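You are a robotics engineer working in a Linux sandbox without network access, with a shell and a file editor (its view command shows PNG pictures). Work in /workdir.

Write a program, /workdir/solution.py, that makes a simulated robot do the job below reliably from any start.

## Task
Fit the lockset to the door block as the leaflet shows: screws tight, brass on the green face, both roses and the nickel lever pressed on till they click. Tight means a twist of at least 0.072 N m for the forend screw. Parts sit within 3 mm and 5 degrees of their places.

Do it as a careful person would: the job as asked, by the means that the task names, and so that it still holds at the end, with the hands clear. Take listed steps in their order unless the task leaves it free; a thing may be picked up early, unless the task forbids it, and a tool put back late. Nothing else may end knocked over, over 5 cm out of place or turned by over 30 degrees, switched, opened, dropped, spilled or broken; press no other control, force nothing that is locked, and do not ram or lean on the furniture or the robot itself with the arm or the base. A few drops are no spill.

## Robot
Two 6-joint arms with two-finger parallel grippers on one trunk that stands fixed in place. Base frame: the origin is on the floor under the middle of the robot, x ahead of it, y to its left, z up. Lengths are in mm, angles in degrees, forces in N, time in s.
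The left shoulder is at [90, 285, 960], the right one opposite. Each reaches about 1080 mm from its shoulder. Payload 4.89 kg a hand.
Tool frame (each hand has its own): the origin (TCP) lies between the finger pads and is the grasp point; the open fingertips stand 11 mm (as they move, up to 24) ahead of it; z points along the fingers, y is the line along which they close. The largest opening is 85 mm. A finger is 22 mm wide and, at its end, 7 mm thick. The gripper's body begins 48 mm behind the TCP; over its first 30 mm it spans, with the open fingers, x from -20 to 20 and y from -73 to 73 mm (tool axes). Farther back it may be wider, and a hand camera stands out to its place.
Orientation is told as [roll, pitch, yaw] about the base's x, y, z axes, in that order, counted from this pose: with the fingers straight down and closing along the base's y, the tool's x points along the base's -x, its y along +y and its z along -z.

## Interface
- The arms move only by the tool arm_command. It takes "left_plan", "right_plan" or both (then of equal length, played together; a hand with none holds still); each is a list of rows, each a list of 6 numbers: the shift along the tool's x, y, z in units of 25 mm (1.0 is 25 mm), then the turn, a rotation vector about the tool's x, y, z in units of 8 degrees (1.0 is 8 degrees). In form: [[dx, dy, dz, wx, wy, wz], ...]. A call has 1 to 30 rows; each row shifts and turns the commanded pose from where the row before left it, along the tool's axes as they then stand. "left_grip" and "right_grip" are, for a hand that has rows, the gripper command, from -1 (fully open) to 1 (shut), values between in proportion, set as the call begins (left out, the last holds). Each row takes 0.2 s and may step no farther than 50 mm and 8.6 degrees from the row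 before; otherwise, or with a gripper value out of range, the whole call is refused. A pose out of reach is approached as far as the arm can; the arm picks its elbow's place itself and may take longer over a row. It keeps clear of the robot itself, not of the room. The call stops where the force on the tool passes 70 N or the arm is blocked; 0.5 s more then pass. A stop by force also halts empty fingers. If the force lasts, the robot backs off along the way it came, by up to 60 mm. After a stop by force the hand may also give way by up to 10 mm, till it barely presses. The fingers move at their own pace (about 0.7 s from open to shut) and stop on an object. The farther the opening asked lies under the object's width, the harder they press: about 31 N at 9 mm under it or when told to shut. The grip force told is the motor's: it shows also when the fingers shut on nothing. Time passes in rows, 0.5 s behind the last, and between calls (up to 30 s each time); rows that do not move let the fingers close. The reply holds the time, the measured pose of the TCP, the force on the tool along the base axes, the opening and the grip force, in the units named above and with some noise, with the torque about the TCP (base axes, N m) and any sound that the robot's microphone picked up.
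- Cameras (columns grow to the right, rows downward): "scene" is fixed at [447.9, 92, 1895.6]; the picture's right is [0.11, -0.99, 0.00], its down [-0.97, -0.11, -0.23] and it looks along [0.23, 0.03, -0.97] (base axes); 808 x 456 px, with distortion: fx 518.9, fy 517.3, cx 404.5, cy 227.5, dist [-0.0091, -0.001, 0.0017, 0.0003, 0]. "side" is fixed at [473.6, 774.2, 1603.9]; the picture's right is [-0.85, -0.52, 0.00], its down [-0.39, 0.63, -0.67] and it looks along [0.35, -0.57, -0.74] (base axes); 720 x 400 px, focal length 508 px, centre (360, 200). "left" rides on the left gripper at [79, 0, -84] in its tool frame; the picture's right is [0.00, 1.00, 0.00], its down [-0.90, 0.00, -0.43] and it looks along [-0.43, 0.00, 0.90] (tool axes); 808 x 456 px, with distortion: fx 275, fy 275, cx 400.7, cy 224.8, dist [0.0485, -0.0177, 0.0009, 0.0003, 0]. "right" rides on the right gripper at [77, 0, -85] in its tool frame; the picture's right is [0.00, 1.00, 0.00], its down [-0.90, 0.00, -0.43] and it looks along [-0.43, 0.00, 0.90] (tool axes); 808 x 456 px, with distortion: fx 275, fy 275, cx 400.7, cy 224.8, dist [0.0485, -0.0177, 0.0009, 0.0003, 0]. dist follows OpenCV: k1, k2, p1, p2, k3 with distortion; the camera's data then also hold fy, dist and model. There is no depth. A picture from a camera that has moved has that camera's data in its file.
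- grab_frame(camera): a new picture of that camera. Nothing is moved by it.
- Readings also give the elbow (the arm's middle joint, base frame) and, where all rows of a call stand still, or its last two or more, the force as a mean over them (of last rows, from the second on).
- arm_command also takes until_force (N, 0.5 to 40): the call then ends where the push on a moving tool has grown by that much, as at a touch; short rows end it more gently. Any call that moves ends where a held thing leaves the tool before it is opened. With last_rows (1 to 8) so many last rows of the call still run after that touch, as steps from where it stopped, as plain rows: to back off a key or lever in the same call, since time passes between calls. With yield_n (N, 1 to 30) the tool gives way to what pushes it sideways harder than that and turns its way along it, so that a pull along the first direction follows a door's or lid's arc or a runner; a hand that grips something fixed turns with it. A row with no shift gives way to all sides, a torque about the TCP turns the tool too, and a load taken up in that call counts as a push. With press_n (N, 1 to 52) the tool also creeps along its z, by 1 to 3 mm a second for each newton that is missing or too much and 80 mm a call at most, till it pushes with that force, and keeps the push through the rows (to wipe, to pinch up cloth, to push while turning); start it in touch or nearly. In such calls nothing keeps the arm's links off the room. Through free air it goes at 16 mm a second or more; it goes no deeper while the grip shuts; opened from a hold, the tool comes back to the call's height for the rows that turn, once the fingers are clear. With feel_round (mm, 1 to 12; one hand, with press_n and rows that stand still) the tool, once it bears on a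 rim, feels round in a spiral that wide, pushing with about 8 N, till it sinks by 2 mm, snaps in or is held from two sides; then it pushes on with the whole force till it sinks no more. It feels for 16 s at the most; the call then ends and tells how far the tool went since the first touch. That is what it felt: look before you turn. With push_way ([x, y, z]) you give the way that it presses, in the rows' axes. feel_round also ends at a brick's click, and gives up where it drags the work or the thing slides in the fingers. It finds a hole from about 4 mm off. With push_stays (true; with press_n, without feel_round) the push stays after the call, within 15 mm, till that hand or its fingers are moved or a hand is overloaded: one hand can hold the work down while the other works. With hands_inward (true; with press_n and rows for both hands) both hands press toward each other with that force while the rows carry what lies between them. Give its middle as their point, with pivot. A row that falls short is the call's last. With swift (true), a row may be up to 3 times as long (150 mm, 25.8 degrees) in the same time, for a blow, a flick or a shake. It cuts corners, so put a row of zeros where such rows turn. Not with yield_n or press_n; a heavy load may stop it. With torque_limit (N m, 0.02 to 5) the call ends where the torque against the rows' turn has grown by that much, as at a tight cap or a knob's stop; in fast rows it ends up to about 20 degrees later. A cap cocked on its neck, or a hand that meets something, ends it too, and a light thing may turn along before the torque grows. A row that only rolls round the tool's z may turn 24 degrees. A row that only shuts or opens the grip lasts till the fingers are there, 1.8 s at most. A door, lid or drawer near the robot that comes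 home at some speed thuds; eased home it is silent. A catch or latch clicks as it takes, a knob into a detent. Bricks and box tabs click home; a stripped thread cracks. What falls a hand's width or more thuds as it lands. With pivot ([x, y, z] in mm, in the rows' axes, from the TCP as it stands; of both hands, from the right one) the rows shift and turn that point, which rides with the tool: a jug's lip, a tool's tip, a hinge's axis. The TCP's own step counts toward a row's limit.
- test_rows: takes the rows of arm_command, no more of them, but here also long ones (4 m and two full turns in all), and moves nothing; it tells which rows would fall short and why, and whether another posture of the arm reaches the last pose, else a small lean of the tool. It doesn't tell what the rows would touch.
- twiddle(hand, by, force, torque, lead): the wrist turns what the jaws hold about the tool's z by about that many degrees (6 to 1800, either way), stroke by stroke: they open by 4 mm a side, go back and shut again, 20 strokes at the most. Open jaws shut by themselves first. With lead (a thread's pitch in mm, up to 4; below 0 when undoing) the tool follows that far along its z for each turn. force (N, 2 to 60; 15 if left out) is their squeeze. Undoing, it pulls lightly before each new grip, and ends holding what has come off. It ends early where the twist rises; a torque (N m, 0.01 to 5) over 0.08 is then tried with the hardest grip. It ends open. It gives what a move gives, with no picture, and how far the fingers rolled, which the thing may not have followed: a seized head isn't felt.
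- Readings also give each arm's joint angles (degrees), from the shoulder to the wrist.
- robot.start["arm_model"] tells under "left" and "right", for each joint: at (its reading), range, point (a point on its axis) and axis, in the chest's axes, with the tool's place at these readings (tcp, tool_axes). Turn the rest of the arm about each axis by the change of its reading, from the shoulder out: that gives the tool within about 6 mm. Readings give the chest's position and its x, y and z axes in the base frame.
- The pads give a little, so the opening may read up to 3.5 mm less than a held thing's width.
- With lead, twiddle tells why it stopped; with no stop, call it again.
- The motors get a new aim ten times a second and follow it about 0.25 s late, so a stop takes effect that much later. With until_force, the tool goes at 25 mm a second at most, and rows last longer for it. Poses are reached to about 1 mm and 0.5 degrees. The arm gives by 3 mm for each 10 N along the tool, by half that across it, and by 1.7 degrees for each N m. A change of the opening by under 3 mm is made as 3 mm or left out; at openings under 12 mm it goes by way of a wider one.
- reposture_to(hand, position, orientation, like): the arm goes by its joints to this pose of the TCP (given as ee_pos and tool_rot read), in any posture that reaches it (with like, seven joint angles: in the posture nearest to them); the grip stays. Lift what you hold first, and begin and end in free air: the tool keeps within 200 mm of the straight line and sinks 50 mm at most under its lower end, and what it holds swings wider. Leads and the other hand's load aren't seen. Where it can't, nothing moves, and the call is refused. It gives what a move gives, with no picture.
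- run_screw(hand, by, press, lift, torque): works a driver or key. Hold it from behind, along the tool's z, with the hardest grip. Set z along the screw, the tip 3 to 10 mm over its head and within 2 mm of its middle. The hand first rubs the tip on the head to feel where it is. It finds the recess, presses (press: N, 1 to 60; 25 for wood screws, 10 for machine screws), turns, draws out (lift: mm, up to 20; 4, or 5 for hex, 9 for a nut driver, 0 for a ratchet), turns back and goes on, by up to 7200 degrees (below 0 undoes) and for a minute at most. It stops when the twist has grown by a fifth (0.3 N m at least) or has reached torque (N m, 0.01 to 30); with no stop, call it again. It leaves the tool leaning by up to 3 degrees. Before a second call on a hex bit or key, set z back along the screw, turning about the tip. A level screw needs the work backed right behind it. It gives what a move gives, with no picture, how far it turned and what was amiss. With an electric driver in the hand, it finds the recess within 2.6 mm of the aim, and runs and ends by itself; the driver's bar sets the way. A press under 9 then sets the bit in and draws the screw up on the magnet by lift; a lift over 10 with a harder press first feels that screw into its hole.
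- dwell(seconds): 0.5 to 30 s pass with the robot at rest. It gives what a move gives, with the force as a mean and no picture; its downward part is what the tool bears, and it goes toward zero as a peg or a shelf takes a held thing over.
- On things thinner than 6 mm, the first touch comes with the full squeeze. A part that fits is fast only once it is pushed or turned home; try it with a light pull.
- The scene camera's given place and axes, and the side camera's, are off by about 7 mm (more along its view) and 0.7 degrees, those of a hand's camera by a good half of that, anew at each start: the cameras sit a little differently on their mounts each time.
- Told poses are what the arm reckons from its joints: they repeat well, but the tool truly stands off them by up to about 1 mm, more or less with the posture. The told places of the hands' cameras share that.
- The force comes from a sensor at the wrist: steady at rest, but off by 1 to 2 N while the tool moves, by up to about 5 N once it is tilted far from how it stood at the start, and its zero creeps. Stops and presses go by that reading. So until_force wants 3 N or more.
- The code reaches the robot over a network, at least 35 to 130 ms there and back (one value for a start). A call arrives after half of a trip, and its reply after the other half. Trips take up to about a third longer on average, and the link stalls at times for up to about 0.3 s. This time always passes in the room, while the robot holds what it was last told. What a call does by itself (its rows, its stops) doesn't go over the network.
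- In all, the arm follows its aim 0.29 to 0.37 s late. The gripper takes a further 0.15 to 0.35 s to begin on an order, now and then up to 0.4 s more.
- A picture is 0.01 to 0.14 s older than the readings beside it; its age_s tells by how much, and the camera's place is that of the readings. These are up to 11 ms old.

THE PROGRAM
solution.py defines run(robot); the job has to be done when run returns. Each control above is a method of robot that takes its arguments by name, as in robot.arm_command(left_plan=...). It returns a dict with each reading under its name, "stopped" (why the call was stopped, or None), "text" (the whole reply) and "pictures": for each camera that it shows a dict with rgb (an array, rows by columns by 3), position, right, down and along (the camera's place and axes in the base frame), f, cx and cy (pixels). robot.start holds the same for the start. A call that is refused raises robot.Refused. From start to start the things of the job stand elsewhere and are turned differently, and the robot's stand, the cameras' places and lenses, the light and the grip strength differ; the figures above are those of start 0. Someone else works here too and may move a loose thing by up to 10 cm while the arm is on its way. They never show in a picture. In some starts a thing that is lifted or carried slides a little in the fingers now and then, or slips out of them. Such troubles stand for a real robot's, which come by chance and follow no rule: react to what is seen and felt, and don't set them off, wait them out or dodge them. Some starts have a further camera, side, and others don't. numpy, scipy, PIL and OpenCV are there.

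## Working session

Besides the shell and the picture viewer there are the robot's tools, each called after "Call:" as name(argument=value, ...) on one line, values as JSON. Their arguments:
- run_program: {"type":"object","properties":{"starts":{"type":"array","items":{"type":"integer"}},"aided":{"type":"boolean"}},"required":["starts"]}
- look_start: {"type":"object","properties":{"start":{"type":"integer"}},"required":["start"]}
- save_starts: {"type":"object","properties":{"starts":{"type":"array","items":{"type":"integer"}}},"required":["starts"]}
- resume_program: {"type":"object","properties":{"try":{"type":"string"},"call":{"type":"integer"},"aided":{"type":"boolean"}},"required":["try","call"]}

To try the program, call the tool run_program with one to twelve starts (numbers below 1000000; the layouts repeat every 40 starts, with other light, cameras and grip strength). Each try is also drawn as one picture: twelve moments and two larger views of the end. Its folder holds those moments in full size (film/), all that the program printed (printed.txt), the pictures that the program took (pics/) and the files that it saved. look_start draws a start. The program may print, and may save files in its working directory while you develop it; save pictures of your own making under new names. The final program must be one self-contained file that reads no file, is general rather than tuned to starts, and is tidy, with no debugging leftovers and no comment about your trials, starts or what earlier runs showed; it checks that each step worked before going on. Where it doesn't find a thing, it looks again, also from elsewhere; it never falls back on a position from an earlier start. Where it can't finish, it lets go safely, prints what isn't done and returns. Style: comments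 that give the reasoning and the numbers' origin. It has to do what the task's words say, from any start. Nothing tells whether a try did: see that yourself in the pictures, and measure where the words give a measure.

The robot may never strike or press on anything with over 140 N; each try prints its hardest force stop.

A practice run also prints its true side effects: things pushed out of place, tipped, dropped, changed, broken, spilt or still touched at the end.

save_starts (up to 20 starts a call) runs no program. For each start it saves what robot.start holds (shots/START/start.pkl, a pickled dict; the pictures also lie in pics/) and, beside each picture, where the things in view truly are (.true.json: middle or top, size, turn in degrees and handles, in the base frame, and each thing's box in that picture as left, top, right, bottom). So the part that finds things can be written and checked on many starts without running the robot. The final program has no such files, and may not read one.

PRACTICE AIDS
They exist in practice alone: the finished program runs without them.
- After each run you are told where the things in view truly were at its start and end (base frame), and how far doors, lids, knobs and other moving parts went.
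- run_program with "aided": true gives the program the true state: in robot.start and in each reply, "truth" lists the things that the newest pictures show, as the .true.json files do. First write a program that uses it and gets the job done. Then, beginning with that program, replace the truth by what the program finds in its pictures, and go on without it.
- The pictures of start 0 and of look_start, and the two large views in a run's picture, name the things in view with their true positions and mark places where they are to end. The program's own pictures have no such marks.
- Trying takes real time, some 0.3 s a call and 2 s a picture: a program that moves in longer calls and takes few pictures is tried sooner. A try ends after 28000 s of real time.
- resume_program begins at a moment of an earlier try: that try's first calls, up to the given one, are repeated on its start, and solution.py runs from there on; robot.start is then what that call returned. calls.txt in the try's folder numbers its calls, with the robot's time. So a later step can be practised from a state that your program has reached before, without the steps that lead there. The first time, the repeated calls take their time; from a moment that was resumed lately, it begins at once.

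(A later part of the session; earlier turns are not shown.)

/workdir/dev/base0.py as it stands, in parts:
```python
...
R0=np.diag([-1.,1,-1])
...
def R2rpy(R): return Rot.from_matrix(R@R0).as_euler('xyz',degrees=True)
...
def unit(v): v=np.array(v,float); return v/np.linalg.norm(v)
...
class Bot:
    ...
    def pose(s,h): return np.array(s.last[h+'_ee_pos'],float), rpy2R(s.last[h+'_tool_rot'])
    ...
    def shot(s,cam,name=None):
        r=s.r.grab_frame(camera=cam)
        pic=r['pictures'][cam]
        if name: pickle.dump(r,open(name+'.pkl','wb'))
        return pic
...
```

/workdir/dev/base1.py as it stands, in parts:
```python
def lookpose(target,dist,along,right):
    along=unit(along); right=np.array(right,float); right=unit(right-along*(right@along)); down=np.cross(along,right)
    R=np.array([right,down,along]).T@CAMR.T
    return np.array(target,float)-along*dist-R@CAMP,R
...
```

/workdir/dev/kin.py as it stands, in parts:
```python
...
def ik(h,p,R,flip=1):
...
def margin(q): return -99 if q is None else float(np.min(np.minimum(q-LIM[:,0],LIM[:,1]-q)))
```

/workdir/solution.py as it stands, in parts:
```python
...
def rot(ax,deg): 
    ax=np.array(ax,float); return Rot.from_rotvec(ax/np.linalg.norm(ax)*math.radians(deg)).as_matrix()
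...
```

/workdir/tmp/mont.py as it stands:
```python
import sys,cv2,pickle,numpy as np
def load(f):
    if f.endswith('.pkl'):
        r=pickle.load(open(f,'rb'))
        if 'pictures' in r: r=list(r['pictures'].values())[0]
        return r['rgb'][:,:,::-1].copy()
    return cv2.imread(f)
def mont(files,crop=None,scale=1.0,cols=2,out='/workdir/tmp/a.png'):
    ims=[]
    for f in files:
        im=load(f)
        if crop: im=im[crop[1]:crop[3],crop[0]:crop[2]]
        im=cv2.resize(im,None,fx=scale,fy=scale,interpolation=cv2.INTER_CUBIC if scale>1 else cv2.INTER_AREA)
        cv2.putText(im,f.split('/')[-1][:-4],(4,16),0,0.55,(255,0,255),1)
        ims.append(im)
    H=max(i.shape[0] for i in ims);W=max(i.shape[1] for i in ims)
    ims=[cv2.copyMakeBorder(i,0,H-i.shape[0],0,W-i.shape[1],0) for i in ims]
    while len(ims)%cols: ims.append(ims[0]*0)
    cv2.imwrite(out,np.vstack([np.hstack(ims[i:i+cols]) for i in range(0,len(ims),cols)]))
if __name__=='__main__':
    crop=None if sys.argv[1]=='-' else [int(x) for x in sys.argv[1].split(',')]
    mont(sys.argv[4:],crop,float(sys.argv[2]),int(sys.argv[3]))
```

View /workdir/tmp/a.png

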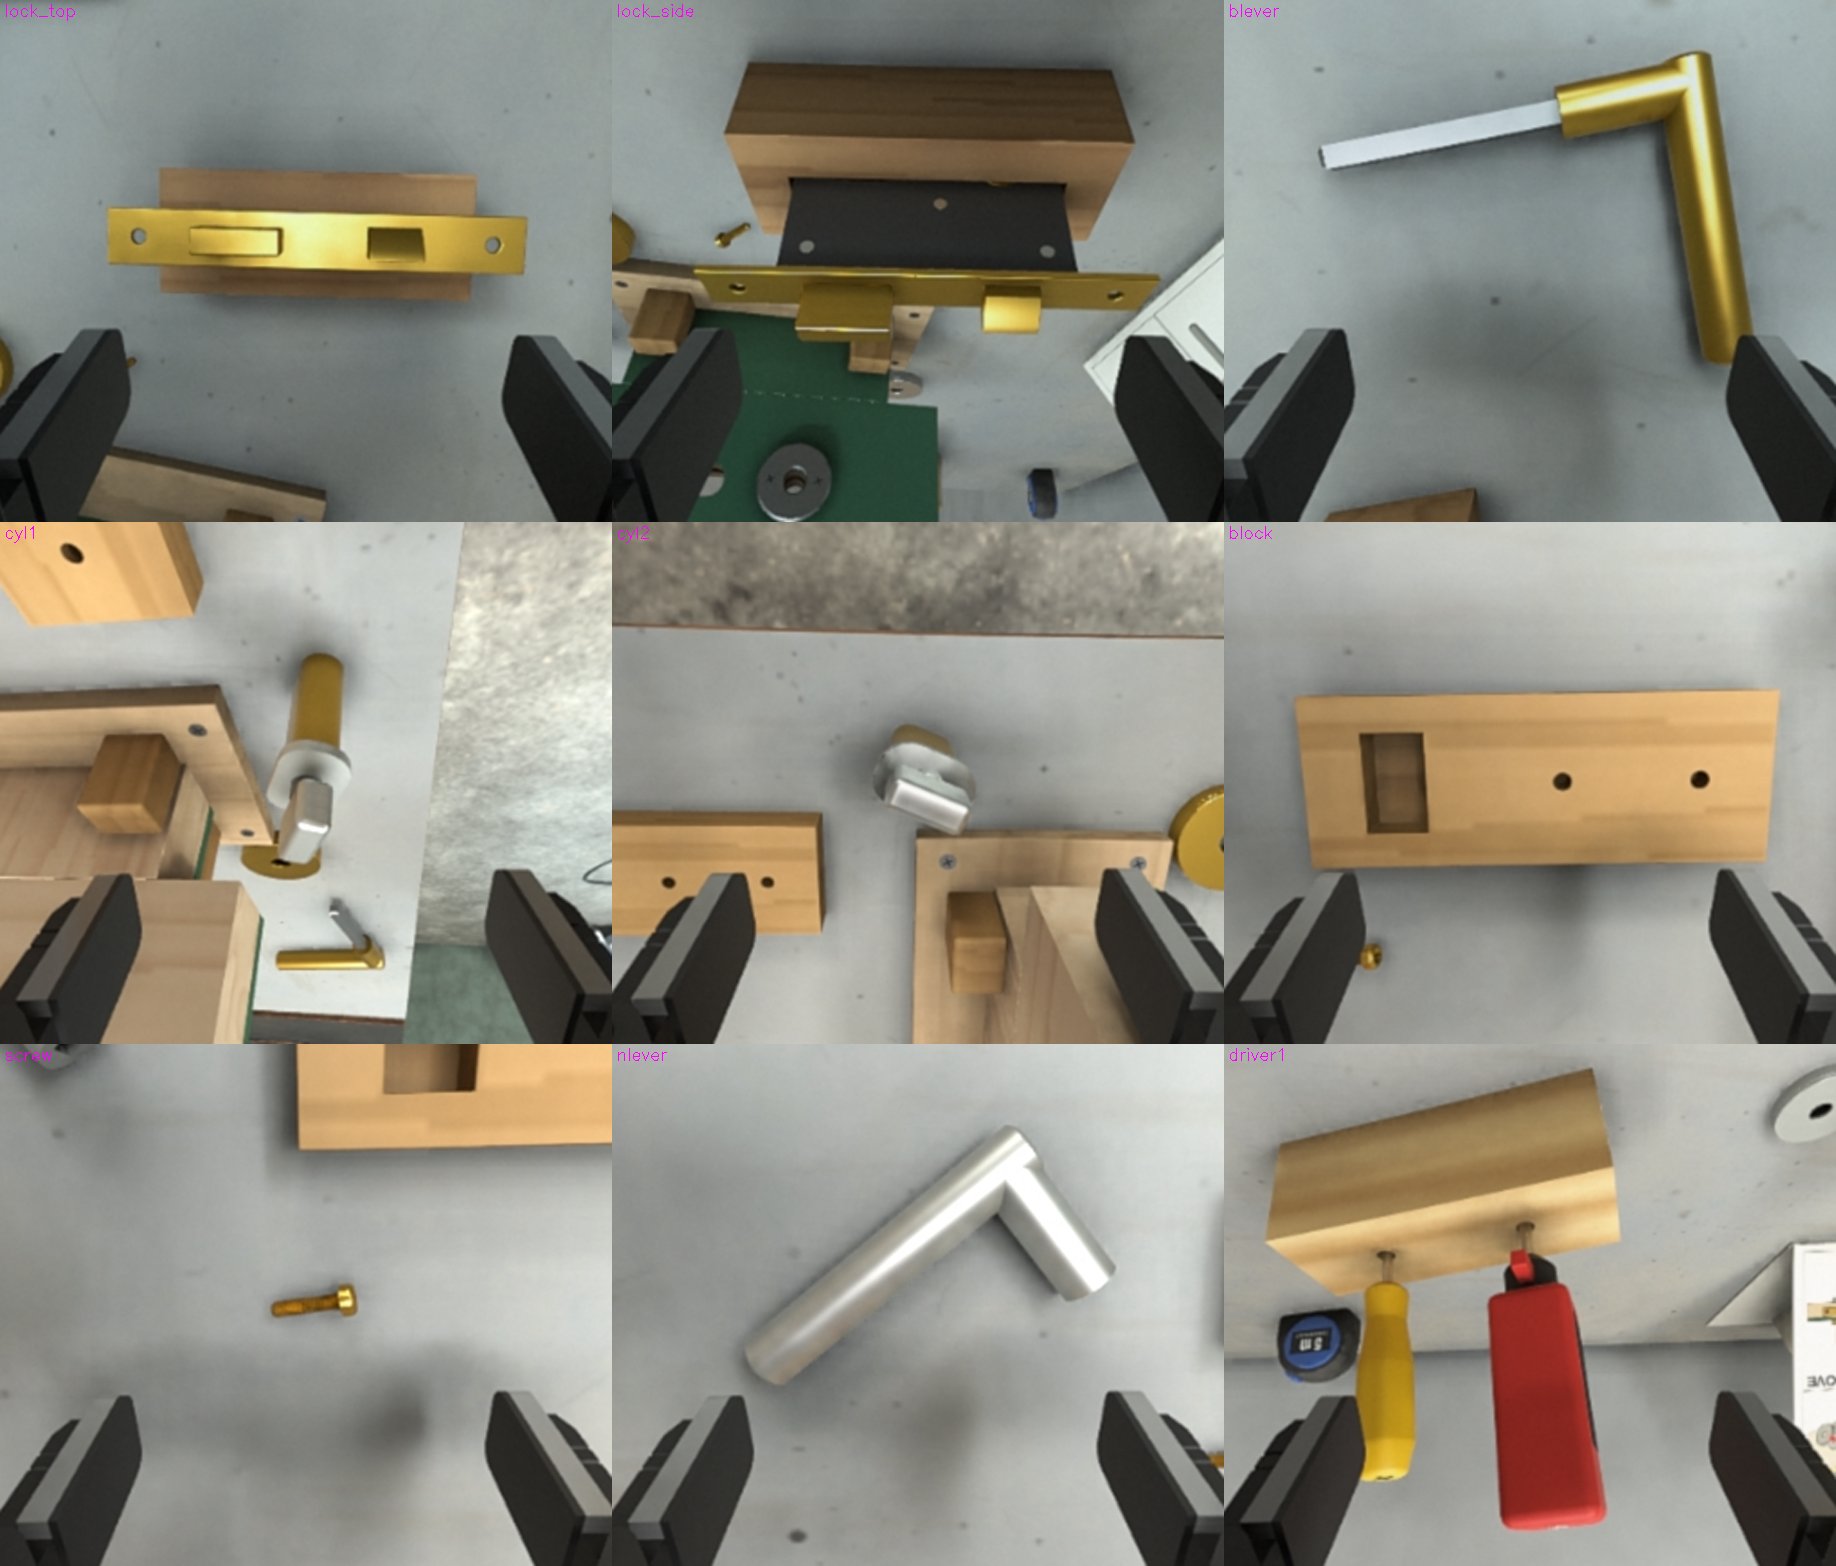

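```bash
cd /workdir; cat > tmp/meas.py <<'E'
import pickle,numpy as np,cv2
from lib0 import *
np.set_printoptions(precision=1,suppress=True,linewidth=150)
def L(n,run='005_start0'):
    r=pickle.load(open(f'/workdir/runs/{run}/{n}.pkl','rb')); return list(r['pictures'].values())[0]
def K(p): return np.array([[p['f'],0,p['cx']],[0,p.get('fy',p['f']),p['cy']],[0,0,1]])
def ray(p,u,v):
    x=cv2.undistortPoints(np.array([[[u,v]]],float),K(p),p.get('dist',np.zeros(5)))[0,0]
    d=p['along']+p['right']*x[0]+p['down']*x[1]; return p['position'],d/np.linalg.norm(d)
def atz(p,u,v,z):
    o,d=ray(p,u,v); return o+d*(z-o[2])/d[2]
def atplane(p,u,v,q,n):
    o,d=ray(p,u,v); return o+d*((np.array(q)-o)@n)/(d@n)
def tri(*obs):
    A=0;b=0
    for p,u,v in obs:
        o,d=ray(p,u,v);M=np.eye(3)-np.outer(d,d);A=A+M;b=b+M@o
    X=np.linalg.solve(A,b)
    return X,[round(float(np.linalg.norm(np.cross(X-ray(*ob)[0],ray(*ob)[1]))),1) for ob in obs]
E
cd tmp; cat > m1.py <<'E'
from meas import *
t1,t2,g,w=L('door_top1'),L('door_top2'),L('door_green1'),L('door_wood1')
def A(x,y): return 180+(x%880)/2-.25,40+(y%760)/2-.25
X,e=tri((t1,*A(449,691)),(t2,*A(1307,359)));print('far hole',X,e); zr=X[2]
X,e=tri((t1,*A(411,736)),(t2,*A(1264,406)));print('recess corner',X,e); zt=X[2]
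X,e=tri((t1,*A(487,737)),(t2,*A(1349,407)));print('recess corner',X,e)
print('near hole',atz(t1,*A(457,216),zr))
for n,a in [('rec',(412,163)),('rec',(505,164))]: print(n,atz(t1,*A(*a),zt))
for n,a in [('mort',(428,273)),('mort',(485,274)),('mort',(425,649)),('mort',(475,650))]: print(n,atz(t1,*A(*a),zr))
for n,a in [('end',(1227,536)),('end',(1354,538)),('end',(1382,539))]: print(n,atz(t2,*A(*a),zt))
for n,a in [('side',(365,5)),('side',(524,5)),('side',(560,5))]: print(n,atz(t1,*A(*a),zt))
print(t1['position'],t1['f'],t1['cx'],t1['cy'])
E
python3 m1.py
```

```text
far hole [829.2 132.5 903.6] [0.8, 0.8]
recess corner [841.4 121.3 906.5] [0.7, 0.7]
recess corner [841.3 143.6 907. ] [0.8, 0.8]
near hole [694.1 133.5 903.6]
rec [682.2 122.6 906.5]
rec [682.4 144.8 906.5]
mort [708.1 126.2 903.6]
mort [708.3 140.7 903.6]
mort [815.6 124.8 903.6]
mort [815.9 139.3 903.6]
end [880.3 110.8 906.5]
end [880.8 146.7 906.5]
end [881.1 154.6 906.5]
side [648.9 112.4 906.5]
side [648.9 148.2 906.5]
side [649.  156.3 906.5]
[ 705.   130.1 1046. ] 275.0 400.7 224.8
```

```bash
cd /workdir
cat > dev/base2.py <<'E'
np.set_printoptions(precision=1,suppress=True,linewidth=200)
def grip_for(mm): return float(np.clip(1-2*mm/85,-1,1))
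class Bot2(Bot):
    def __init__(s,robot):
        super().__init__(robot); s.cmd={h:s.pose(h) for h in ('left','right')}
    def sync(s,h): s.cmd[h]=s.pose(h)
    def extra(s):
        keys=('time','left_','right_','chest','left j','right j','pictures','truth')
        return ' | '.join(l for l in s.last['text'].split('\n') if not l.startswith(keys))
    def rep(s,h,tag,p=None,R=None):
        p2,R2=s.pose(h)
        if p is None: p,R=s.cmd[h]
        print(tag,h[0],p2,'err',p2-p,np.degrees(Rot.from_matrix(R2@R.T).as_rotvec()),'F',s.last[h+'_contact_force'],'T',s.last[h+'_ft_torque'],'op',s.last[h+'_opening'],s.last[h+'_grip_force'],'t',s.last['time'],s.last['stopped'] or '',s.extra())
    def go(s,h,p,R=None,grip=None,step=45,ang=8,tag='go',still=0,**kw):
        p0,Ra=s.cmd[h]; p=np.array(p,float)
        if R is None: R=Ra
        if margin(ik(h,p,R))<0 and margin(ik(h,p,R,-1))<0: print('UNREACHABLE',p,R2rpy(R),ik(h,p,R)); raise SystemExit
        rows=s.rows(p0,Ra,p,R,step,ang)+[[0]*6]*still
        for i in range(0,len(rows),30):
            a={h+'_plan':rows[i:i+30]}
            if grip is not None: a[h+'_grip']=grip_for(grip)
            s.last=s.r.arm_command(**a,**kw)
            if s.last['stopped']: break
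        s.cmd[h]=(p,R); s.rep(h,tag)
        if s.last['stopped'] or 'press_n' in kw: s.sync(h)
        return s.last
    def by(s,h,d,**kw): return s.go(h,s.cmd[h][0]+np.array(d,float),**kw)
    def grip(s,h,mm): return s.go(h,s.cmd[h][0],grip=mm,tag='grip')
    def dwell(s,h,t=0.5): s.last=s.r.dwell(seconds=t); s.rep(h,'dwell')
    def truth(s,*names):
        for t in s.last.get('truth',[]):
            if any(n in t['name'] for n in names): print('   TRUE',{k:v for k,v in t.items() if k not in('box','size','foot_top_z')})
def toolR(z,y):
    z=unit(z); y=np.array(y,float); y=unit(y-z*(y@z)); return np.array([np.cross(y,z),y,z]).T
E
cat > dev/e1.py <<'E'
def run(robot):
    b=Bot2(robot); h='left'
    a=math.radians(11); u=np.array([math.cos(a),math.sin(a),0]); v=np.array([-u[1],u[0],0])
    g=np.array([842,338,0.])-30*u
    R=toolR([0,0,-1],v)
    b.go(h,g+[0,0,900],R,grip=30); b.dwell(h); b.dwell(h); b.shot(h,'pre')
    b.go(h,g+[0,0,800],until_force=4); b.dwell(h); b.shot(h,'touch')
    b.by(h,[0,0,4]);b.dwell(h)
    b.grip(h,0); b.shot(h,'grip')
    b.by(h,[0,0,60],step=10); b.dwell(h); b.shot('side');b.truth('lock')
    b.go(h,g+[0,0,1020]); b.dwell(h)
    a=math.radians(-0.4); u=np.array([math.cos(a),math.sin(a),0]); v=np.array([-u[1],u[0],0])
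    g=np.array([761.7,133,0.])-30*u
    b.go(h,g+[0,0,1020],toolR([0,0,-1],v)); b.dwell(h); b.shot(h,'above'); b.truth('lock')
    b.go('right',*lookpose([762,133,930],220,[0.1,1,-0.35],[-1,0,0])); b.shot('right','above_r');b.truth('lock')
    b.go(h,g+[0,0,900],until_force=6); b.dwell(h); b.shot('right','in_r');b.truth('lock')
E
cat dev/base0.py dev/kin.py dev/base1.py dev/base2.py dev/e1.py > solution.py
```

```text
(no output)
```

Call:
run_program(starts=[0], aided=true)

```text
start 0: the program ran to its end; ended at 31 s after 24 calls; force stops 0; side effects: lk case is still touched; picture: runs/006_start0/film.png
truly, at the start (base frame, mm): mortise lock middle [842.0, 338.0, 780.0], turned -79.0 degrees; brass lever middle [664.0, 379.0, 729.0], turned 12.0 degrees; thumbturn cylinder middle [620.0, 72.0, 757.0], turned 157.0 degrees; forend screw middle [749.0, -122.0, 723.0], turned -146.0 degrees; forend screw middle [746.0, 236.0, 723.0], turned 109.0 degrees; brass rose middle [661.0, 219.0, 725.0], turned -175.0 degrees; nickel rose middle [882.0, 12.0, 725.0], turned 80.0 degrees; nickel lever middle [690.0, -228.0, 729.0], turned -52.0 degrees; drilled block middle [680.0, -50.0, 729.0], turned -90.0 degrees; electric cross screwdriver middle [918.0, -172.0, 879.0], turned -69.0 degrees
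truly, at the end (base frame, mm): mortise lock middle [762.0, 134.0, 945.0], turned -90.0 degrees; brass lever middle [664.0, 379.0, 729.0], turned 12.0 degrees; thumbturn cylinder middle [620.0, 72.0, 757.0], turned 157.0 degrees; forend screw middle [749.0, -122.0, 723.0], turned -146.0 degrees; forend screw middle [746.0, 236.0, 723.0], turned 109.0 degrees; brass rose middle [661.0, 219.0, 725.0], turned -175.0 degrees; nickel rose middle [882.0, 12.0, 725.0], turned 80.0 degrees; nickel lever middle [690.0, -228.0, 729.0], turned -52.0 degrees; drilled block middle [680.0, -50.0, 729.0], turned -90.0 degrees; electric cross screwdriver middle [918.0, -172.0, 879.0], turned -69.0 degrees; way bar (green end pushed in: it drives in; red: o middle [914.0, -174.0, 828.0], slid to 5.0 (shut -5.0, open 5.0); slotted block middle [842.0, 338.0, 742.0], turned -79.0 degrees; electric cross screwdriver shaft middle [919.0, -172.0, 775.0], turned to -0.0 degrees (shut 0.0, open 360.0); cross screwdriver middle [949.0, -250.0, 821.0], turned -69.0 degrees; tool block middle [934.0, -211.0, 755.0], turned -69.0 degrees
truly, parts that move: way bar (green end pushed in: it drives in; red: o slides from -5 (shut) to 5 (open) mm: 5 at the start, 5 to 5 on the way, 5 at the end; electric cross screwdriver shaft turns from 0 (shut) to 360 (open) degrees: -0 at the start, -0 to -0 on the way, -0 at the end
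 t 17.4  
   TRUE {'name': 'mortise lock', 'centre': [842.0, 338.0, 840.0], 'yaw': -79.0, 'tilt': 1}
   TRUE {'name': 'slotted block', 'centre': [842.0, 338.0, 742.0], 'yaw': -79.0, 'tilt': 0}
   TRUE {'name': 'drilled block', 'centre': [680.0, -50.0, 729.0], 'yaw': -90.0, 'tilt': 0}
go l [ 812.3  332.8 1019.5] err [-0.3  0.5 -0.5] [-0.1  0.1 -0.1] F [0.4, 0.4, -5.2] T [-0.06, 0.16, -0.01] op 21.3 31.1 t 19.0  
dwell l [ 812.4  332.7 1019.6] err [-0.2  0.4 -0.4] [-0.1 -0.  -0.1] F [-0.2, 0.0, -4.8] T [-0.03, 0.09, 0.01] op 21.3 30.7 t 20.1  
go l [ 731.5  132.9 1019.8] err [-0.2 -0.3 -0.2] [0.2 0.1 0.3] F [0.0, 0.0, -4.3] T [-0.02, 0.12, -0.01] op 21.3 30.8 t 21.8  
dwell l [ 731.8  133.2 1019.9] err [ 0.1 -0.  -0.1] [0.1 0.1 0.3] F [0.2, -0.1, -4.1] T [0.0, 0.13, -0.02] op 21.3 30.8 t 22.9  
   TRUE {'name': 'mortise lock', 'centre': [762.0, 133.0, 996.0], 'yaw': -90.0, 'tilt': 1}
   TRUE {'name': 'drilled block', 'centre': [680.0, -50.0, 729.0], 'yaw': -90.0, 'tilt': 0}
   TRUE {'name': 'slotted block', 'centre': [842.0, 338.0, 742.0], 'yaw': -79.0, 'tilt': 0}
go r [751.   40.9 998.8] err [-0.7  0.2  0.6] [-0.1  0.   0.1] F [2.0, 1.3, -1.6] T [0.05, 0.11, 0.12] op 85.3 0.2 t 26.1  
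   TRUE {'name': 'mortise lock', 'centre': [762.0, 133.0, 997.0], 'yaw': -90.0, 'tilt': 1}
   TRUE {'name': 'drilled block', 'centre': [680.0, -50.0, 729.0], 'yaw': -90.0, 'tilt': 0}
   TRUE {'name': 'slotted block', 'centre': [842.0, 338.0, 742.0], 'yaw': -79.0, 'tilt': 0}
   TRUE {'name': 'tool block', 'centre': [934.0, -211.0, 755.0], 'yaw': -69.0, 'tilt': 0}
go l [732.  133.9 969.3] err [ 0.3  0.7 69.3] [ 0.1 -0.1  0.3] F [-0.6, 0.4, -1.5] T [-0.09, -0.02, 0.0] op 21.3 31.1 t 29.4 stopped in row 2 (left hand): the force on the tool changed by as much as was asked; the commanded pose now lies on the row's line, as far along as the tool got stopped in row 2 (left hand): the force on the tool changed by as much as was asked; the commanded pose now lies on the row's line, as far along as the tool got
dwell l [732.  133.9 969.4] err [0.  0.  0.1] [0. 0. 0.] F [0.3, 0.4, -2.6] T [-0.09, -0.01, 0.0] op 21.3 31.2 t 30.5  
   TRUE {'name': 'mortise lock', 'centre': [762.0, 134.0, 945.0], 'yaw': -90.0, 'tilt': 1}
   TRUE {'name': 'drilled block', 'centre': [680.0, -50.0, 729.0], 'yaw': -90.0, 'tilt': 0}
   TRUE {'name': 'slotted block', 'centre': [842.0, 338.0, 742.0], 'yaw': -79.0, 'tilt': 0}
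   TRUE {'name': 'tool block', 'centre': [934.0, -211.0, 755.0], 'yaw': -69.0, 'tilt': 0}
```

```bash
cd /workdir/runs/006_start0; grep -v TRUE printed.txt | head -12 | cut -c1-220; python3 ../../tmp/mont.py 230,80,570,420 1.6 3 pre.pkl touch.pkl grip.pkl above.pkl above_r.pkl in_r.pkl
```

```text
go l [812.3 332.1 899.7] err [-0.3 -0.2 -0.3] [-0.1  0.3 -0.1] F [0.1, -0.3, 0.0] T [0.03, -0.01, 0.0] op 29.6 0.0 t 2.7  
dwell l [812.3 332.6 899.9] err [-0.3  0.3 -0.1] [-0.1  0.1 -0.1] F [0.2, 0.0, -0.1] T [-0.01, 0.04, -0.01] op 29.6 0.0 t 3.8  
dwell l [812.3 332.6 899.8] err [-0.3  0.3 -0.2] [-0.1  0.1 -0.1] F [0.0, 0.1, 0.0] T [-0.02, 0.02, -0.01] op 29.6 0.0 t 4.9  
go l [812.5 332.6 800.1] err [-0.1  0.3  0.1] [-0.1  0.1 -0.1] F [0.3, 0.2, -0.2] T [-0.03, 0.05, -0.03] op 29.6 0.1 t 9.7  
dwell l [812.4 332.6 800.2] err [-0.2  0.3  0.2] [-0.1  0.1 -0.1] F [0.3, 0.4, 0.0] T [-0.05, 0.05, -0.04] op 29.6 0.0 t 10.8  
go l [812.3 332.3 804.5] err [-0.3  0.   0.5] [-0.1  0.1 -0.1] F [0.2, 0.2, -0.2] T [-0.05, 0.03, 0.0] op 29.6 0.1 t 11.8  
dwell l [812.4 332.3 804.5] err [-0.2  0.   0.5] [-0.1  0.1 -0.1] F [0.3, 0.4, -0.3] T [-0.06, 0.04, 0.0] op 29.6 0.1 t 13.0  
grip l [812.4 332.4 804.6] err [-0.2  0.1  0.6] [-0.1  0.1 -0.1] F [0.4, 0.4, -0.3] T [-0.06, 0.06, 0.0] op 21.6 30.1 t 14.3  
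go l [812.4 332.6 863.8] err [-0.2  0.3 -0.2] [-0.1 -0.  -0.1] F [0.6, 0.4, -5.3] T [-0.1, 0.18, -0.02] op 21.6 31.0 t 16.3  
dwell l [812.4 332.6 863.7] err [-0.2  0.3 -0.3] [-0.1 -0.  -0.1] F [0.6, 0.3, -5.4] T [-0.1, 0.17, -0.02] op 21.6 30.8 t 17.4  
go l [ 812.3  332.8 1019.5] err [-0.3  0.5 -0.5] [-0.1  0.1 -0.1] F [0.4, 0.4, -5.2] T [-0.06, 0.16, -0.01] op 21.3 31.1 t 19.0  
dwell l [ 812.4  332.7 1019.6] err [-0.2  0.4 -0.4] [-0.1 -0.  -0.1] F [-0.2, 0.0, -4.8] T [-0.03, 0.09, 0.01] op 21.3 30.7 t 20.1  
```

View /workdir/tmp/a.png

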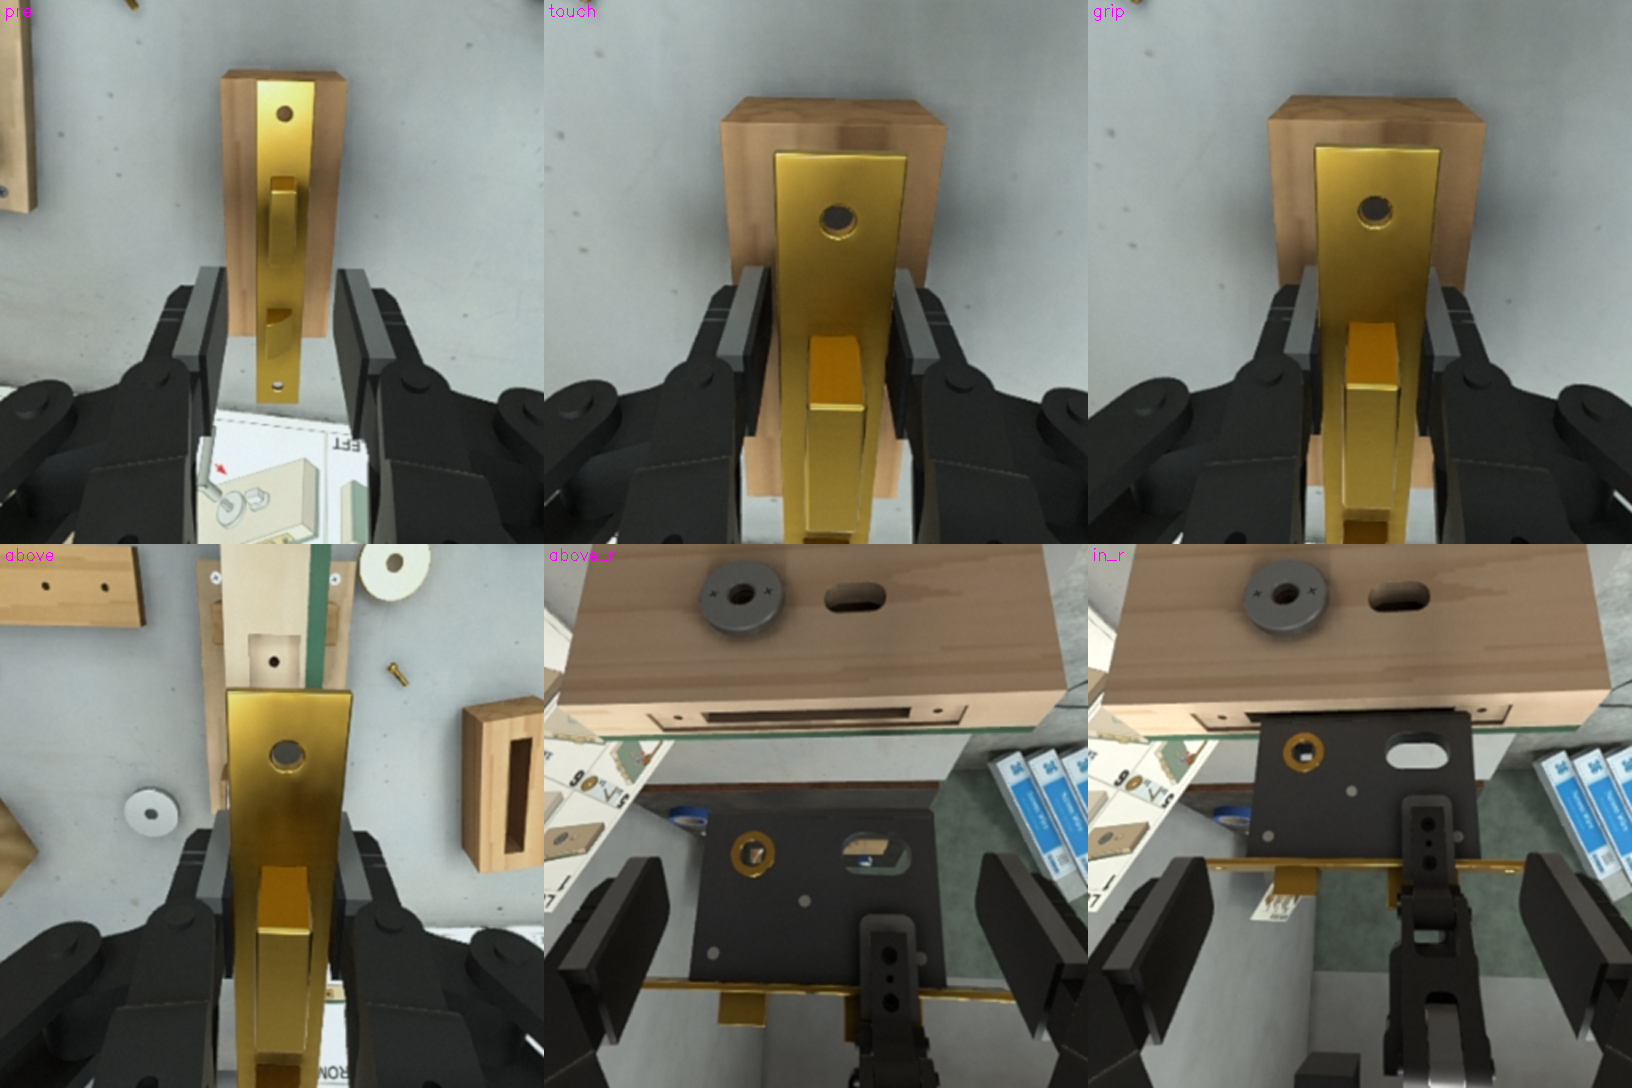

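```bash
cd /workdir; sed -i "s/s.last\['stopped'\] or '',s.extra())/s.extra().replace('the force on the tool changed by as much as was asked; the commanded pose now lies on the row\\\\'s line, as far along as the tool got','TOUCH'))/" dev/base2.py; grep -n TOUCH dev/base2.py | cut -c150-; cat > dev/e1.py <<'E'
def run(robot):
    b=Bot2(robot); h='left'
    b.go(h,[700,500,770],R0)
    for op in (85,60,40,20,8,0):
        b.go(h,[700,500,752],grip=op,still=3,tag='op%d'%op)
        b.go(h,[700,500,720],until_force=4,step=2.5,tag='touch'); b.dwell(h)
    b.by(h,[0,0,180])
    a=math.radians(11); u=np.array([math.cos(a),math.sin(a),0]); v=np.array([-u[1],u[0],0])
    g=np.array([842,338,0.])-30*u
    R=toolR([0,0,-1],v)
    b.go(h,g+[0,0,900],R,grip=17)
    b.go(h,g+[0,0,845])
    b.go(h,g+[0,0,820],until_force=4,step=2.5); b.dwell(h); b.shot(h,'touch')
    b.by(h,[0,0,3]);
    b.grip(h,0); b.shot(h,'grip')
    b.by(h,[0,0,60],step=10); b.dwell(h); b.shot('side');b.truth('mortise')
    b.go(h,g+[0,0,1040])
    a=math.radians(-0.4); u=np.array([math.cos(a),math.sin(a),0]); v=np.array([-u[1],u[0],0])
    g=np.array([761.7,133,0.])-30*u
    b.go(h,g+[0,0,1030],toolR([0,0,-1],v)); b.dwell(h); b.shot(h,'above'); b.truth('mortise')
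    b.go('right',*lookpose([762,133,930],220,[0.1,1,-0.35],[-1,0,0])); b.shot('right','above_r')
    b.go(h,g+[0,0,920],until_force=12,step=5); b.dwell(h); b.shot('right','in_r');b.truth('mortise')
E
cat > build_e.sh <<'E'
cd /workdir; cat dev/base0.py dev/kin.py dev/base1.py dev/base2.py dev/e1.py > solution.py
E
sh build_e.sh
```

```text
',s.last[h+'_opening'],s.last[h+'_grip_force'],'t',s.last['time'],s.extra().replace('the force on the tool changed by as much as was asked; the commanded pose now lies on the row\'s line, as far along as the tool got','TOUCH'))
```

Call:
run_program(starts=[0], aided=true)

```text
start 0: the program ran to its end; ended at 55 s after 40 calls; force stops 0; side effects: lk case is still touched; picture: runs/007_start0/film.png
truly, at the start (base frame, mm): mortise lock middle [842.0, 338.0, 780.0], turned -79.0 degrees; brass lever middle [664.0, 379.0, 729.0], turned 12.0 degrees; thumbturn cylinder middle [620.0, 72.0, 757.0], turned 157.0 degrees; forend screw middle [749.0, -122.0, 723.0], turned -146.0 degrees; forend screw middle [746.0, 236.0, 723.0], turned 109.0 degrees; brass rose middle [661.0, 219.0, 725.0], turned -175.0 degrees; nickel rose middle [882.0, 12.0, 725.0], turned 80.0 degrees; nickel lever middle [690.0, -228.0, 729.0], turned -52.0 degrees; drilled block middle [680.0, -50.0, 729.0], turned -90.0 degrees; electric cross screwdriver middle [918.0, -172.0, 879.0], turned -69.0 degrees
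truly, at the end (base frame, mm): mortise lock middle [763.0, 133.0, 945.0], turned -90.0 degrees; brass lever middle [663.0, 377.0, 729.0], turned 10.0 degrees; thumbturn cylinder middle [620.0, 72.0, 757.0], turned 157.0 degrees; forend screw middle [749.0, -122.0, 723.0], turned -146.0 degrees; forend screw middle [746.0, 236.0, 723.0], turned 109.0 degrees; brass rose middle [661.0, 219.0, 725.0], turned -175.0 degrees; nickel rose middle [882.0, 12.0, 725.0], turned 80.0 degrees; nickel lever middle [690.0, -228.0, 729.0], turned -52.0 degrees; drilled block middle [680.0, -50.0, 729.0], turned -90.0 degrees; electric cross screwdriver middle [918.0, -172.0, 879.0], turned -69.0 degrees; way bar (green end pushed in: it drives in; red: o middle [914.0, -174.0, 828.0], slid to 5.0 (shut -5.0, open 5.0); electric cross screwdriver shaft middle [919.0, -172.0, 775.0], turned to -0.0 degrees (shut 0.0, open 360.0); slotted block middle [842.0, 338.0, 742.0], turned -79.0 degrees; cross screwdriver middle [949.0, -250.0, 821.0], turned -69.0 degrees; tool block middle [934.0, -211.0, 755.0], turned -69.0 degrees
truly, parts that move: way bar (green end pushed in: it drives in; red: o slides from -5 (shut) to 5 (open) mm: 5 at the start, 5 to 5 on the way, 5 at the end; electric cross screwdriver shaft turns from 0 (shut) to 360 (open) degrees: -0 at the start, -0 to -0 on the way, -0 at the end
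 -0.02] op 0.0 24.8 t 26.0 
touch l [699.9 499.5 743.5] err [-0.1 -0.5 23.5] [-0.1  0.   0. ] F [0.3, 0.2, 0.7] T [-0.09, 0.05, 0.03] op 0.0 24.4 t 27.7 stopped in row 5 (left hand): TOUCH
dwell l [699.8 499.6 743.5] err [-0.1  0.1  0. ] [0.1 0.  0. ] F [0.5, -0.1, 0.2] T [-0.02, 0.05, 0.02] op 0.0 25.0 t 28.8 
go l [699.6 499.3 923. ] err [-0.3 -0.2 -0.5] [0.1 0.  0. ] F [0.2, 0.2, -0.4] T [-0.04, 0.03, -0.02] op 0.0 24.8 t 30.3 
go l [812.1 333.9 899.5] err [-0.5  1.6 -0.5] [-0.   0.1 -0.1] F [0.1, 0.6, 0.1] T [-0.12, 0.0, -0.02] op 16.9 0.0 t 32.9 
go l [812.  332.5 844.4] err [-0.6  0.2 -0.6] [-0.   0.1 -0.1] F [0.0, 0.4, 0.2] T [-0.05, 0.0, -0.02] op 16.9 0.1 t 34.8 
go l [811.7 332.6 834.8] err [-0.9  0.3 14.8] [-0.   0.1 -0.1] F [-0.1, 0.2, 0.9] T [-0.04, 0.02, 0.01] op 16.9 0.0 t 36.7 stopped in row 6 (left hand): TOUCH
dwell l [811.7 332.6 834.8] err [0. 0. 0.] [0. 0. 0.] F [0.1, 0.0, 0.5] T [-0.02, 0.02, 0.01] op 16.9 0.0 t 37.8 
go l [811.7 332.6 837.8] err [0. 0. 0.] [0. 0. 0.] F [0.4, -0.1, -0.5] T [-0.01, 0.07, -0.01] op 16.9 0.1 t 38.8 
grip l [811.7 332.6 837.8] err [0. 0. 0.] [ 0.   0.  -0.1] F [0.4, 0.3, -0.5] T [-0.05, 0.1, -0.03] op 9.9 30.8 t 40.3 
go l [811.7 332.6 897.2] err [ 0.   0.  -0.6] [0. 0. 0.] F [0.4, 0.3, -4.2] T [-0.07, 0.19, -0.02] op 9.9 30.3 t 42.3 
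dwell l [811.8 332.6 897.3] err [ 0.1  0.  -0.5] [0. 0. 0.] F [0.3, 0.2, -4.3] T [-0.06, 0.18, -0.02] op 9.9 31.1 t 43.4 
   TRUE {'name': 'mortise lock', 'centre': [842.0, 338.0, 840.0], 'yaw': -79.0, 'tilt': 0}
go l [ 812.   332.1 1039.6] err [-0.6 -0.2 -0.4] [-0.   0.1 -0. ] F [0.2, 0.1, -5.0] T [-0.06, 0.16, 0.0] op 9.9 30.8 t 45.0 
go l [ 731.8  132.7 1029. ] err [ 0.1 -0.5 -1. ] [ 0.3 -0.  -0. ] F [0.5, 0.3, -4.6] T [-0.05, 0.19, -0.01] op 9.9 30.7 t 46.7 
dwell l [ 732.   133.2 1029.3] err [ 0.3 -0.  -0.7] [ 0.2 -0.   0.1] F [0.4, 0.4, -4.7] T [-0.06, 0.19, -0.01] op 9.9 31.2 t 47.8 
   TRUE {'name': 'mortise lock', 'centre': [763.0, 133.0, 972.0], 'yaw': -90.0, 'tilt': 1}
go r [751.2  40.6 997.9] err [-0.5 -0.1 -0.3] [ 0.  -0.1  0.1] F [1.1, 1.8, -0.9] T [-0.08, 0.02, 0.04] op 85.3 0.0 t 51.3 
go l [ 732.4  133.1 1002.9] err [ 0.7 -0.1 82.9] [ 0.2 -0.1  0.1] F [0.1, 0.1, -3.4] T [-0.04, 0.04, -0.01] op 9.9 31.1 t 53.7 stopped in row 8 (left hand): TOUCH
dwell l [ 732.4  133.1 1002.9] err [0. 0. 0.] [ 0.1 -0.   0. ] F [-0.5, 0.3, -3.3] T [-0.05, 0.03, -0.01] op 9.9 31.3 t 54.8 
   TRUE {'name': 'mortise lock', 'centre': [763.0, 133.0, 945.0], 'yaw': -90.0, 'tilt': 0}
```

```bash
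cd /workdir/runs/007_start0; head -26 printed.txt | grep -v '^op' | cut -c1-150
```

```text
go l [700.3 499.3 769.9] err [ 0.3 -0.7 -0.1] [-0.1  0.2  0. ] F [0.2, -0.2, 0.2] T [-0.01, 0.01, -0.02] op 85.3 0.0 t 2.9 
touch l [699.9 499.2 749. ] err [-0.1 -0.8 29. ] [-0.1  0.   0. ] F [0.3, 0.2, 0.2] T [-0.08, 0.05, 0.0] op 85.3 0.1 t 5.7 stopped in row 3 (left hand
dwell l [699.9 499.2 749. ] err [0. 0. 0.] [0. 0. 0.] F [0.2, 0.2, -0.1] T [-0.05, 0.04, -0.01] op 85.3 0.1 t 6.8 
touch l [700.1 500.3 738.5] err [ 0.1  0.3 18.5] [0.1 0.  0. ] F [0.2, -0.2, 0.1] T [-0.01, 0.02, -0.01] op 60.3 0.0 t 10.4 stopped in row 7 (left han
dwell l [700.1 500.4 738.6] err [0.  0.1 0.1] [-0.1  0.   0. ] F [0.2, 0.1, 0.1] T [-0.03, 0.05, 0.0] op 60.3 0.0 t 11.5 
touch l [700.1 500.4 742.2] err [ 0.1  0.4 22.2] [0. 0. 0.] F [0.4, 0.3, 0.1] T [-0.06, 0.03, -0.02] op 40.3 0.1 t 14.8 stopped in row 6 (left hand): 
dwell l [700.1 500.4 742.2] err [0. 0. 0.] [-0.1  0.   0. ] F [0.4, 0.2, -0.1] T [-0.04, 0.04, -0.01] op 40.3 0.1 t 15.9 
touch l [700.3 499.3 743.9] err [ 0.3 -0.7 23.9] [0. 0. 0.] F [-0.1, 0.1, 0.2] T [-0.04, 0.02, 0.02] op 20.3 0.2 t 19.1 stopped in row 5 (left hand): 
dwell l [700.3 499.3 743.9] err [0. 0. 0.] [0. 0. 0.] F [0.4, 0.1, -0.2] T [-0.04, 0.06, 0.02] op 20.3 0.0 t 20.2 
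touch l [700.1 500.5 744.1] err [ 0.1  0.5 24.1] [0. 0. 0.] F [0.3, -0.2, 0.3] T [-0.02, 0.03, -0.01] op 8.8 0.1 t 23.4 stopped in row 5 (left hand): 
dwell l [700.  500.6 744.1] err [-0.1  0.1  0. ] [0. 0. 0.] F [0.2, 0.2, -0.3] T [-0.05, 0.0, -0.01] op 8.8 0.1 t 24.5 
touch l [699.9 499.5 743.5] err [-0.1 -0.5 23.5] [-0.1  0.   0. ] F [0.3, 0.2, 0.7] T [-0.09, 0.05, 0.03] op 0.0 24.4 t 27.7 stopped in row 5 (left ha
dwell l [699.8 499.6 743.5] err [-0.1  0.1  0. ] [0.1 0.  0. ] F [0.5, -0.1, 0.2] T [-0.02, 0.05, 0.02] op 0.0 25.0 t 28.8 
go l [699.6 499.3 923. ] err [-0.3 -0.2 -0.5] [0.1 0.  0. ] F [0.2, 0.2, -0.4] T [-0.04, 0.03, -0.02] op 0.0 24.8 t 30.3 
go l [812.1 333.9 899.5] err [-0.5  1.6 -0.5] [-0.   0.1 -0.1] F [0.1, 0.6, 0.1] T [-0.12, 0.0, -0.02] op 16.9 0.0 t 32.9 
go l [812.  332.5 844.4] err [-0.6  0.2 -0.6] [-0.   0.1 -0.1] F [0.0, 0.4, 0.2] T [-0.05, 0.0, -0.02] op 16.9 0.1 t 34.8 
go l [811.7 332.6 834.8] err [-0.9  0.3 14.8] [-0.   0.1 -0.1] F [-0.1, 0.2, 0.9] T [-0.04, 0.02, 0.01] op 16.9 0.0 t 36.7 stopped in row 6 (left hand
dwell l [811.7 332.6 834.8] err [0. 0. 0.] [0. 0. 0.] F [0.1, 0.0, 0.5] T [-0.02, 0.02, 0.01] op 16.9 0.0 t 37.8 
go l [811.7 332.6 837.8] err [0. 0. 0.] [0. 0. 0.] F [0.4, -0.1, -0.5] T [-0.01, 0.07, -0.01] op 16.9 0.1 t 38.8 
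grip l [811.7 332.6 837.8] err [0. 0. 0.] [ 0.   0.  -0.1] F [0.4, 0.3, -0.5] T [-0.05, 0.1, -0.03] op 9.9 30.8 t 40.3 
```

```bash
cd /workdir
cat > dev/e1.py <<'E'
def lk(t,d,az,el,roll=0):
    # camera looks toward azimuth az, el degrees below level
    a,e=math.radians(az),math.radians(el)
    al=np.array([math.cos(a)*math.cos(e),math.sin(a)*math.cos(e),-math.sin(e)]); r=rot(al,roll)@np.array([-math.sin(a),math.cos(a),0])
    return lookpose(t,d,al,r)
D=[762,133,897]
SEQ=[('left','dl%d'%i,*a) for i,a in enumerate([(D,200,0,75),(D,200,-60,70),(D,200,-100,80),([762,155,860],210,-90,40),([762,155,860],210,-55,35),(D,200,60,70),(D,200,100,85),(D,330,0,65),([700,133,880],190,0,50)])]
SEQ+=[('left','ll%d'%i,*a) for i,a in enumerate([([842,338,810],190,11,70),([842,338,810],190,-79,70),([842,338,800],200,100,55),([842,338,800],200,-79,35)])]
SEQ+=[('left','bl%d'%i,*a) for i,a in enumerate([([664,379,730],210,0,65),([664,379,730],210,-90,65),([664,379,730],210,90,65),([661,219,730],190,-80,55),([746,236,724],150,-90,60),([600,380,730],450,0,65)])]
SEQ+=[('right','dr%d'%i,*a) for i,a in enumerate([(D,200,0,70),(D,200,60,70),(D,200,100,75),([762,110,860],210,90,40),([762,110,860],210,55,35),(D,230,-40,70),(D,330,30,60)])]
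SEQ+=[('right','cy%d'%i,*a) for i,a in enumerate([([620,72,770],190,67,45),([620,72,770],190,-23,45),([620,72,770],200,20,60),([620,72,770],190,110,50)])]
SEQ+=[('right','nl%d'%i,*a) for i,a in enumerate([([680,-50,738],200,0,65),([680,-50,738],200,90,65),([749,-122,724],150,-30,60),([690,-228,730],200,0,65),([690,-228,730],200,90,65),([690,-228,730],200,-90,65),([690,-228,730],180,-142,40)])]
def run(robot):
    b=Bot2(robot)
    for h,n,*a in SEQ:
        p,R=lk(*a)
        if margin(ik(h,p,R))<3: print('skip',n); continue
        p0,Ra=b.cmd[h]
        if p[2]<950 or p0[2]<950:
            z=max(990,p[2],p0[2])
            if p0[2]<z-5: b.go(h,[p0[0],p0[1],z])
            b.go(h,[p[0],p[1],z],R)
        b.go(h,p,R,still=3,tag=n)
        b.shot(h,n)
E
sh build_e.sh; python3 -c "
from solution import *
for h,n,*a in SEQ:
    p,R=lk(*a);q=ik(h,p,R);print(n,p.round(),q if margin(q)<15 else '',end='; ')
"
```

```text
dl0 [771. 133. 993.] ; dl1 [762. 132. 993.] ; dl2 [759. 116. 992.] ; dl3 [762. 210. 950.] ; dl4 [726. 206. 945.] ; dl5 [762. 134. 993.] ; dl6 [758. 158. 990.] ; dl7 [ 700.  133. 1111.] ; dl8 [674. 133. 963.] ; ll0 [846. 339. 897.] ; ll1 [843. 334. 897.] ; ll2 [846. 314. 893.] ; ll3 [832. 391. 879.] ; bl0 [652. 379. 835.] ; bl1 [664. 391. 835.] ; bl2 [664. 367. 835.] ; bl3 [658. 237. 815.] ; bl4 [746. 227. 776.] ; bl5 [ 487.  380. 1053.] ; dr0 [763. 133. 993.] None; dr1 [762. 134. 993.] None; dr2 [760. 142. 993.] None; dr3 [762.  55. 950.] ; dr4 [726.  59. 945.] ; dr5 [ 755.  139. 1021.] None; dr6 [ 692.   93. 1105.] ; cy0 [607.  42. 851.] ; cy1 [590.  85. 851.] ; cy2 [605.  67. 865.] ; cy3 [629.  48. 853.] ; nl0 [673. -50. 834.] ; nl1 [680. -57. 834.] ; nl2 [ 757. -127.  776.] ; nl3 [ 683. -228.  826.] ; nl4 [ 690. -235.  826.] ; nl5 [ 690. -221.  826.] ; nl6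 [ 715. -208.  801.] ; 
```

```bash
cd /workdir; sed -i 's/\[(D,200,0,70),(D,200,60,70),(D,200,100,75),(\[762,110,860\],210,90,40),(\[762,110,860\],210,55,35),(D,230,-40,70),(D,330,30,60)\]/[(D,200,0,50),(D,200,50,55),(D,210,100,45),([762,110,860],210,90,40),([762,110,860],210,55,35),(D,250,-30,45),(D,330,30,60)]/' dev/e1.py; sh build_e.sh; python3 -c "
from solution import *
for h,n,*a in SEQ:
    p,R=lk(*a);q=ik(h,p,R)
    if n[:2]=='dr':print(n,p.round(),q if margin(q)<15 else '',end='; ')
"
```

```text
dr0 [730. 133. 988.] ; dr1 [747. 115. 990.] ; dr2 [770.  87. 992.] ; dr3 [762.  55. 950.] ; dr4 [726.  59. 945.] ; dr5 [ 697.  171. 1020.] ; dr6 [ 692.   93. 1105.] ; 
```

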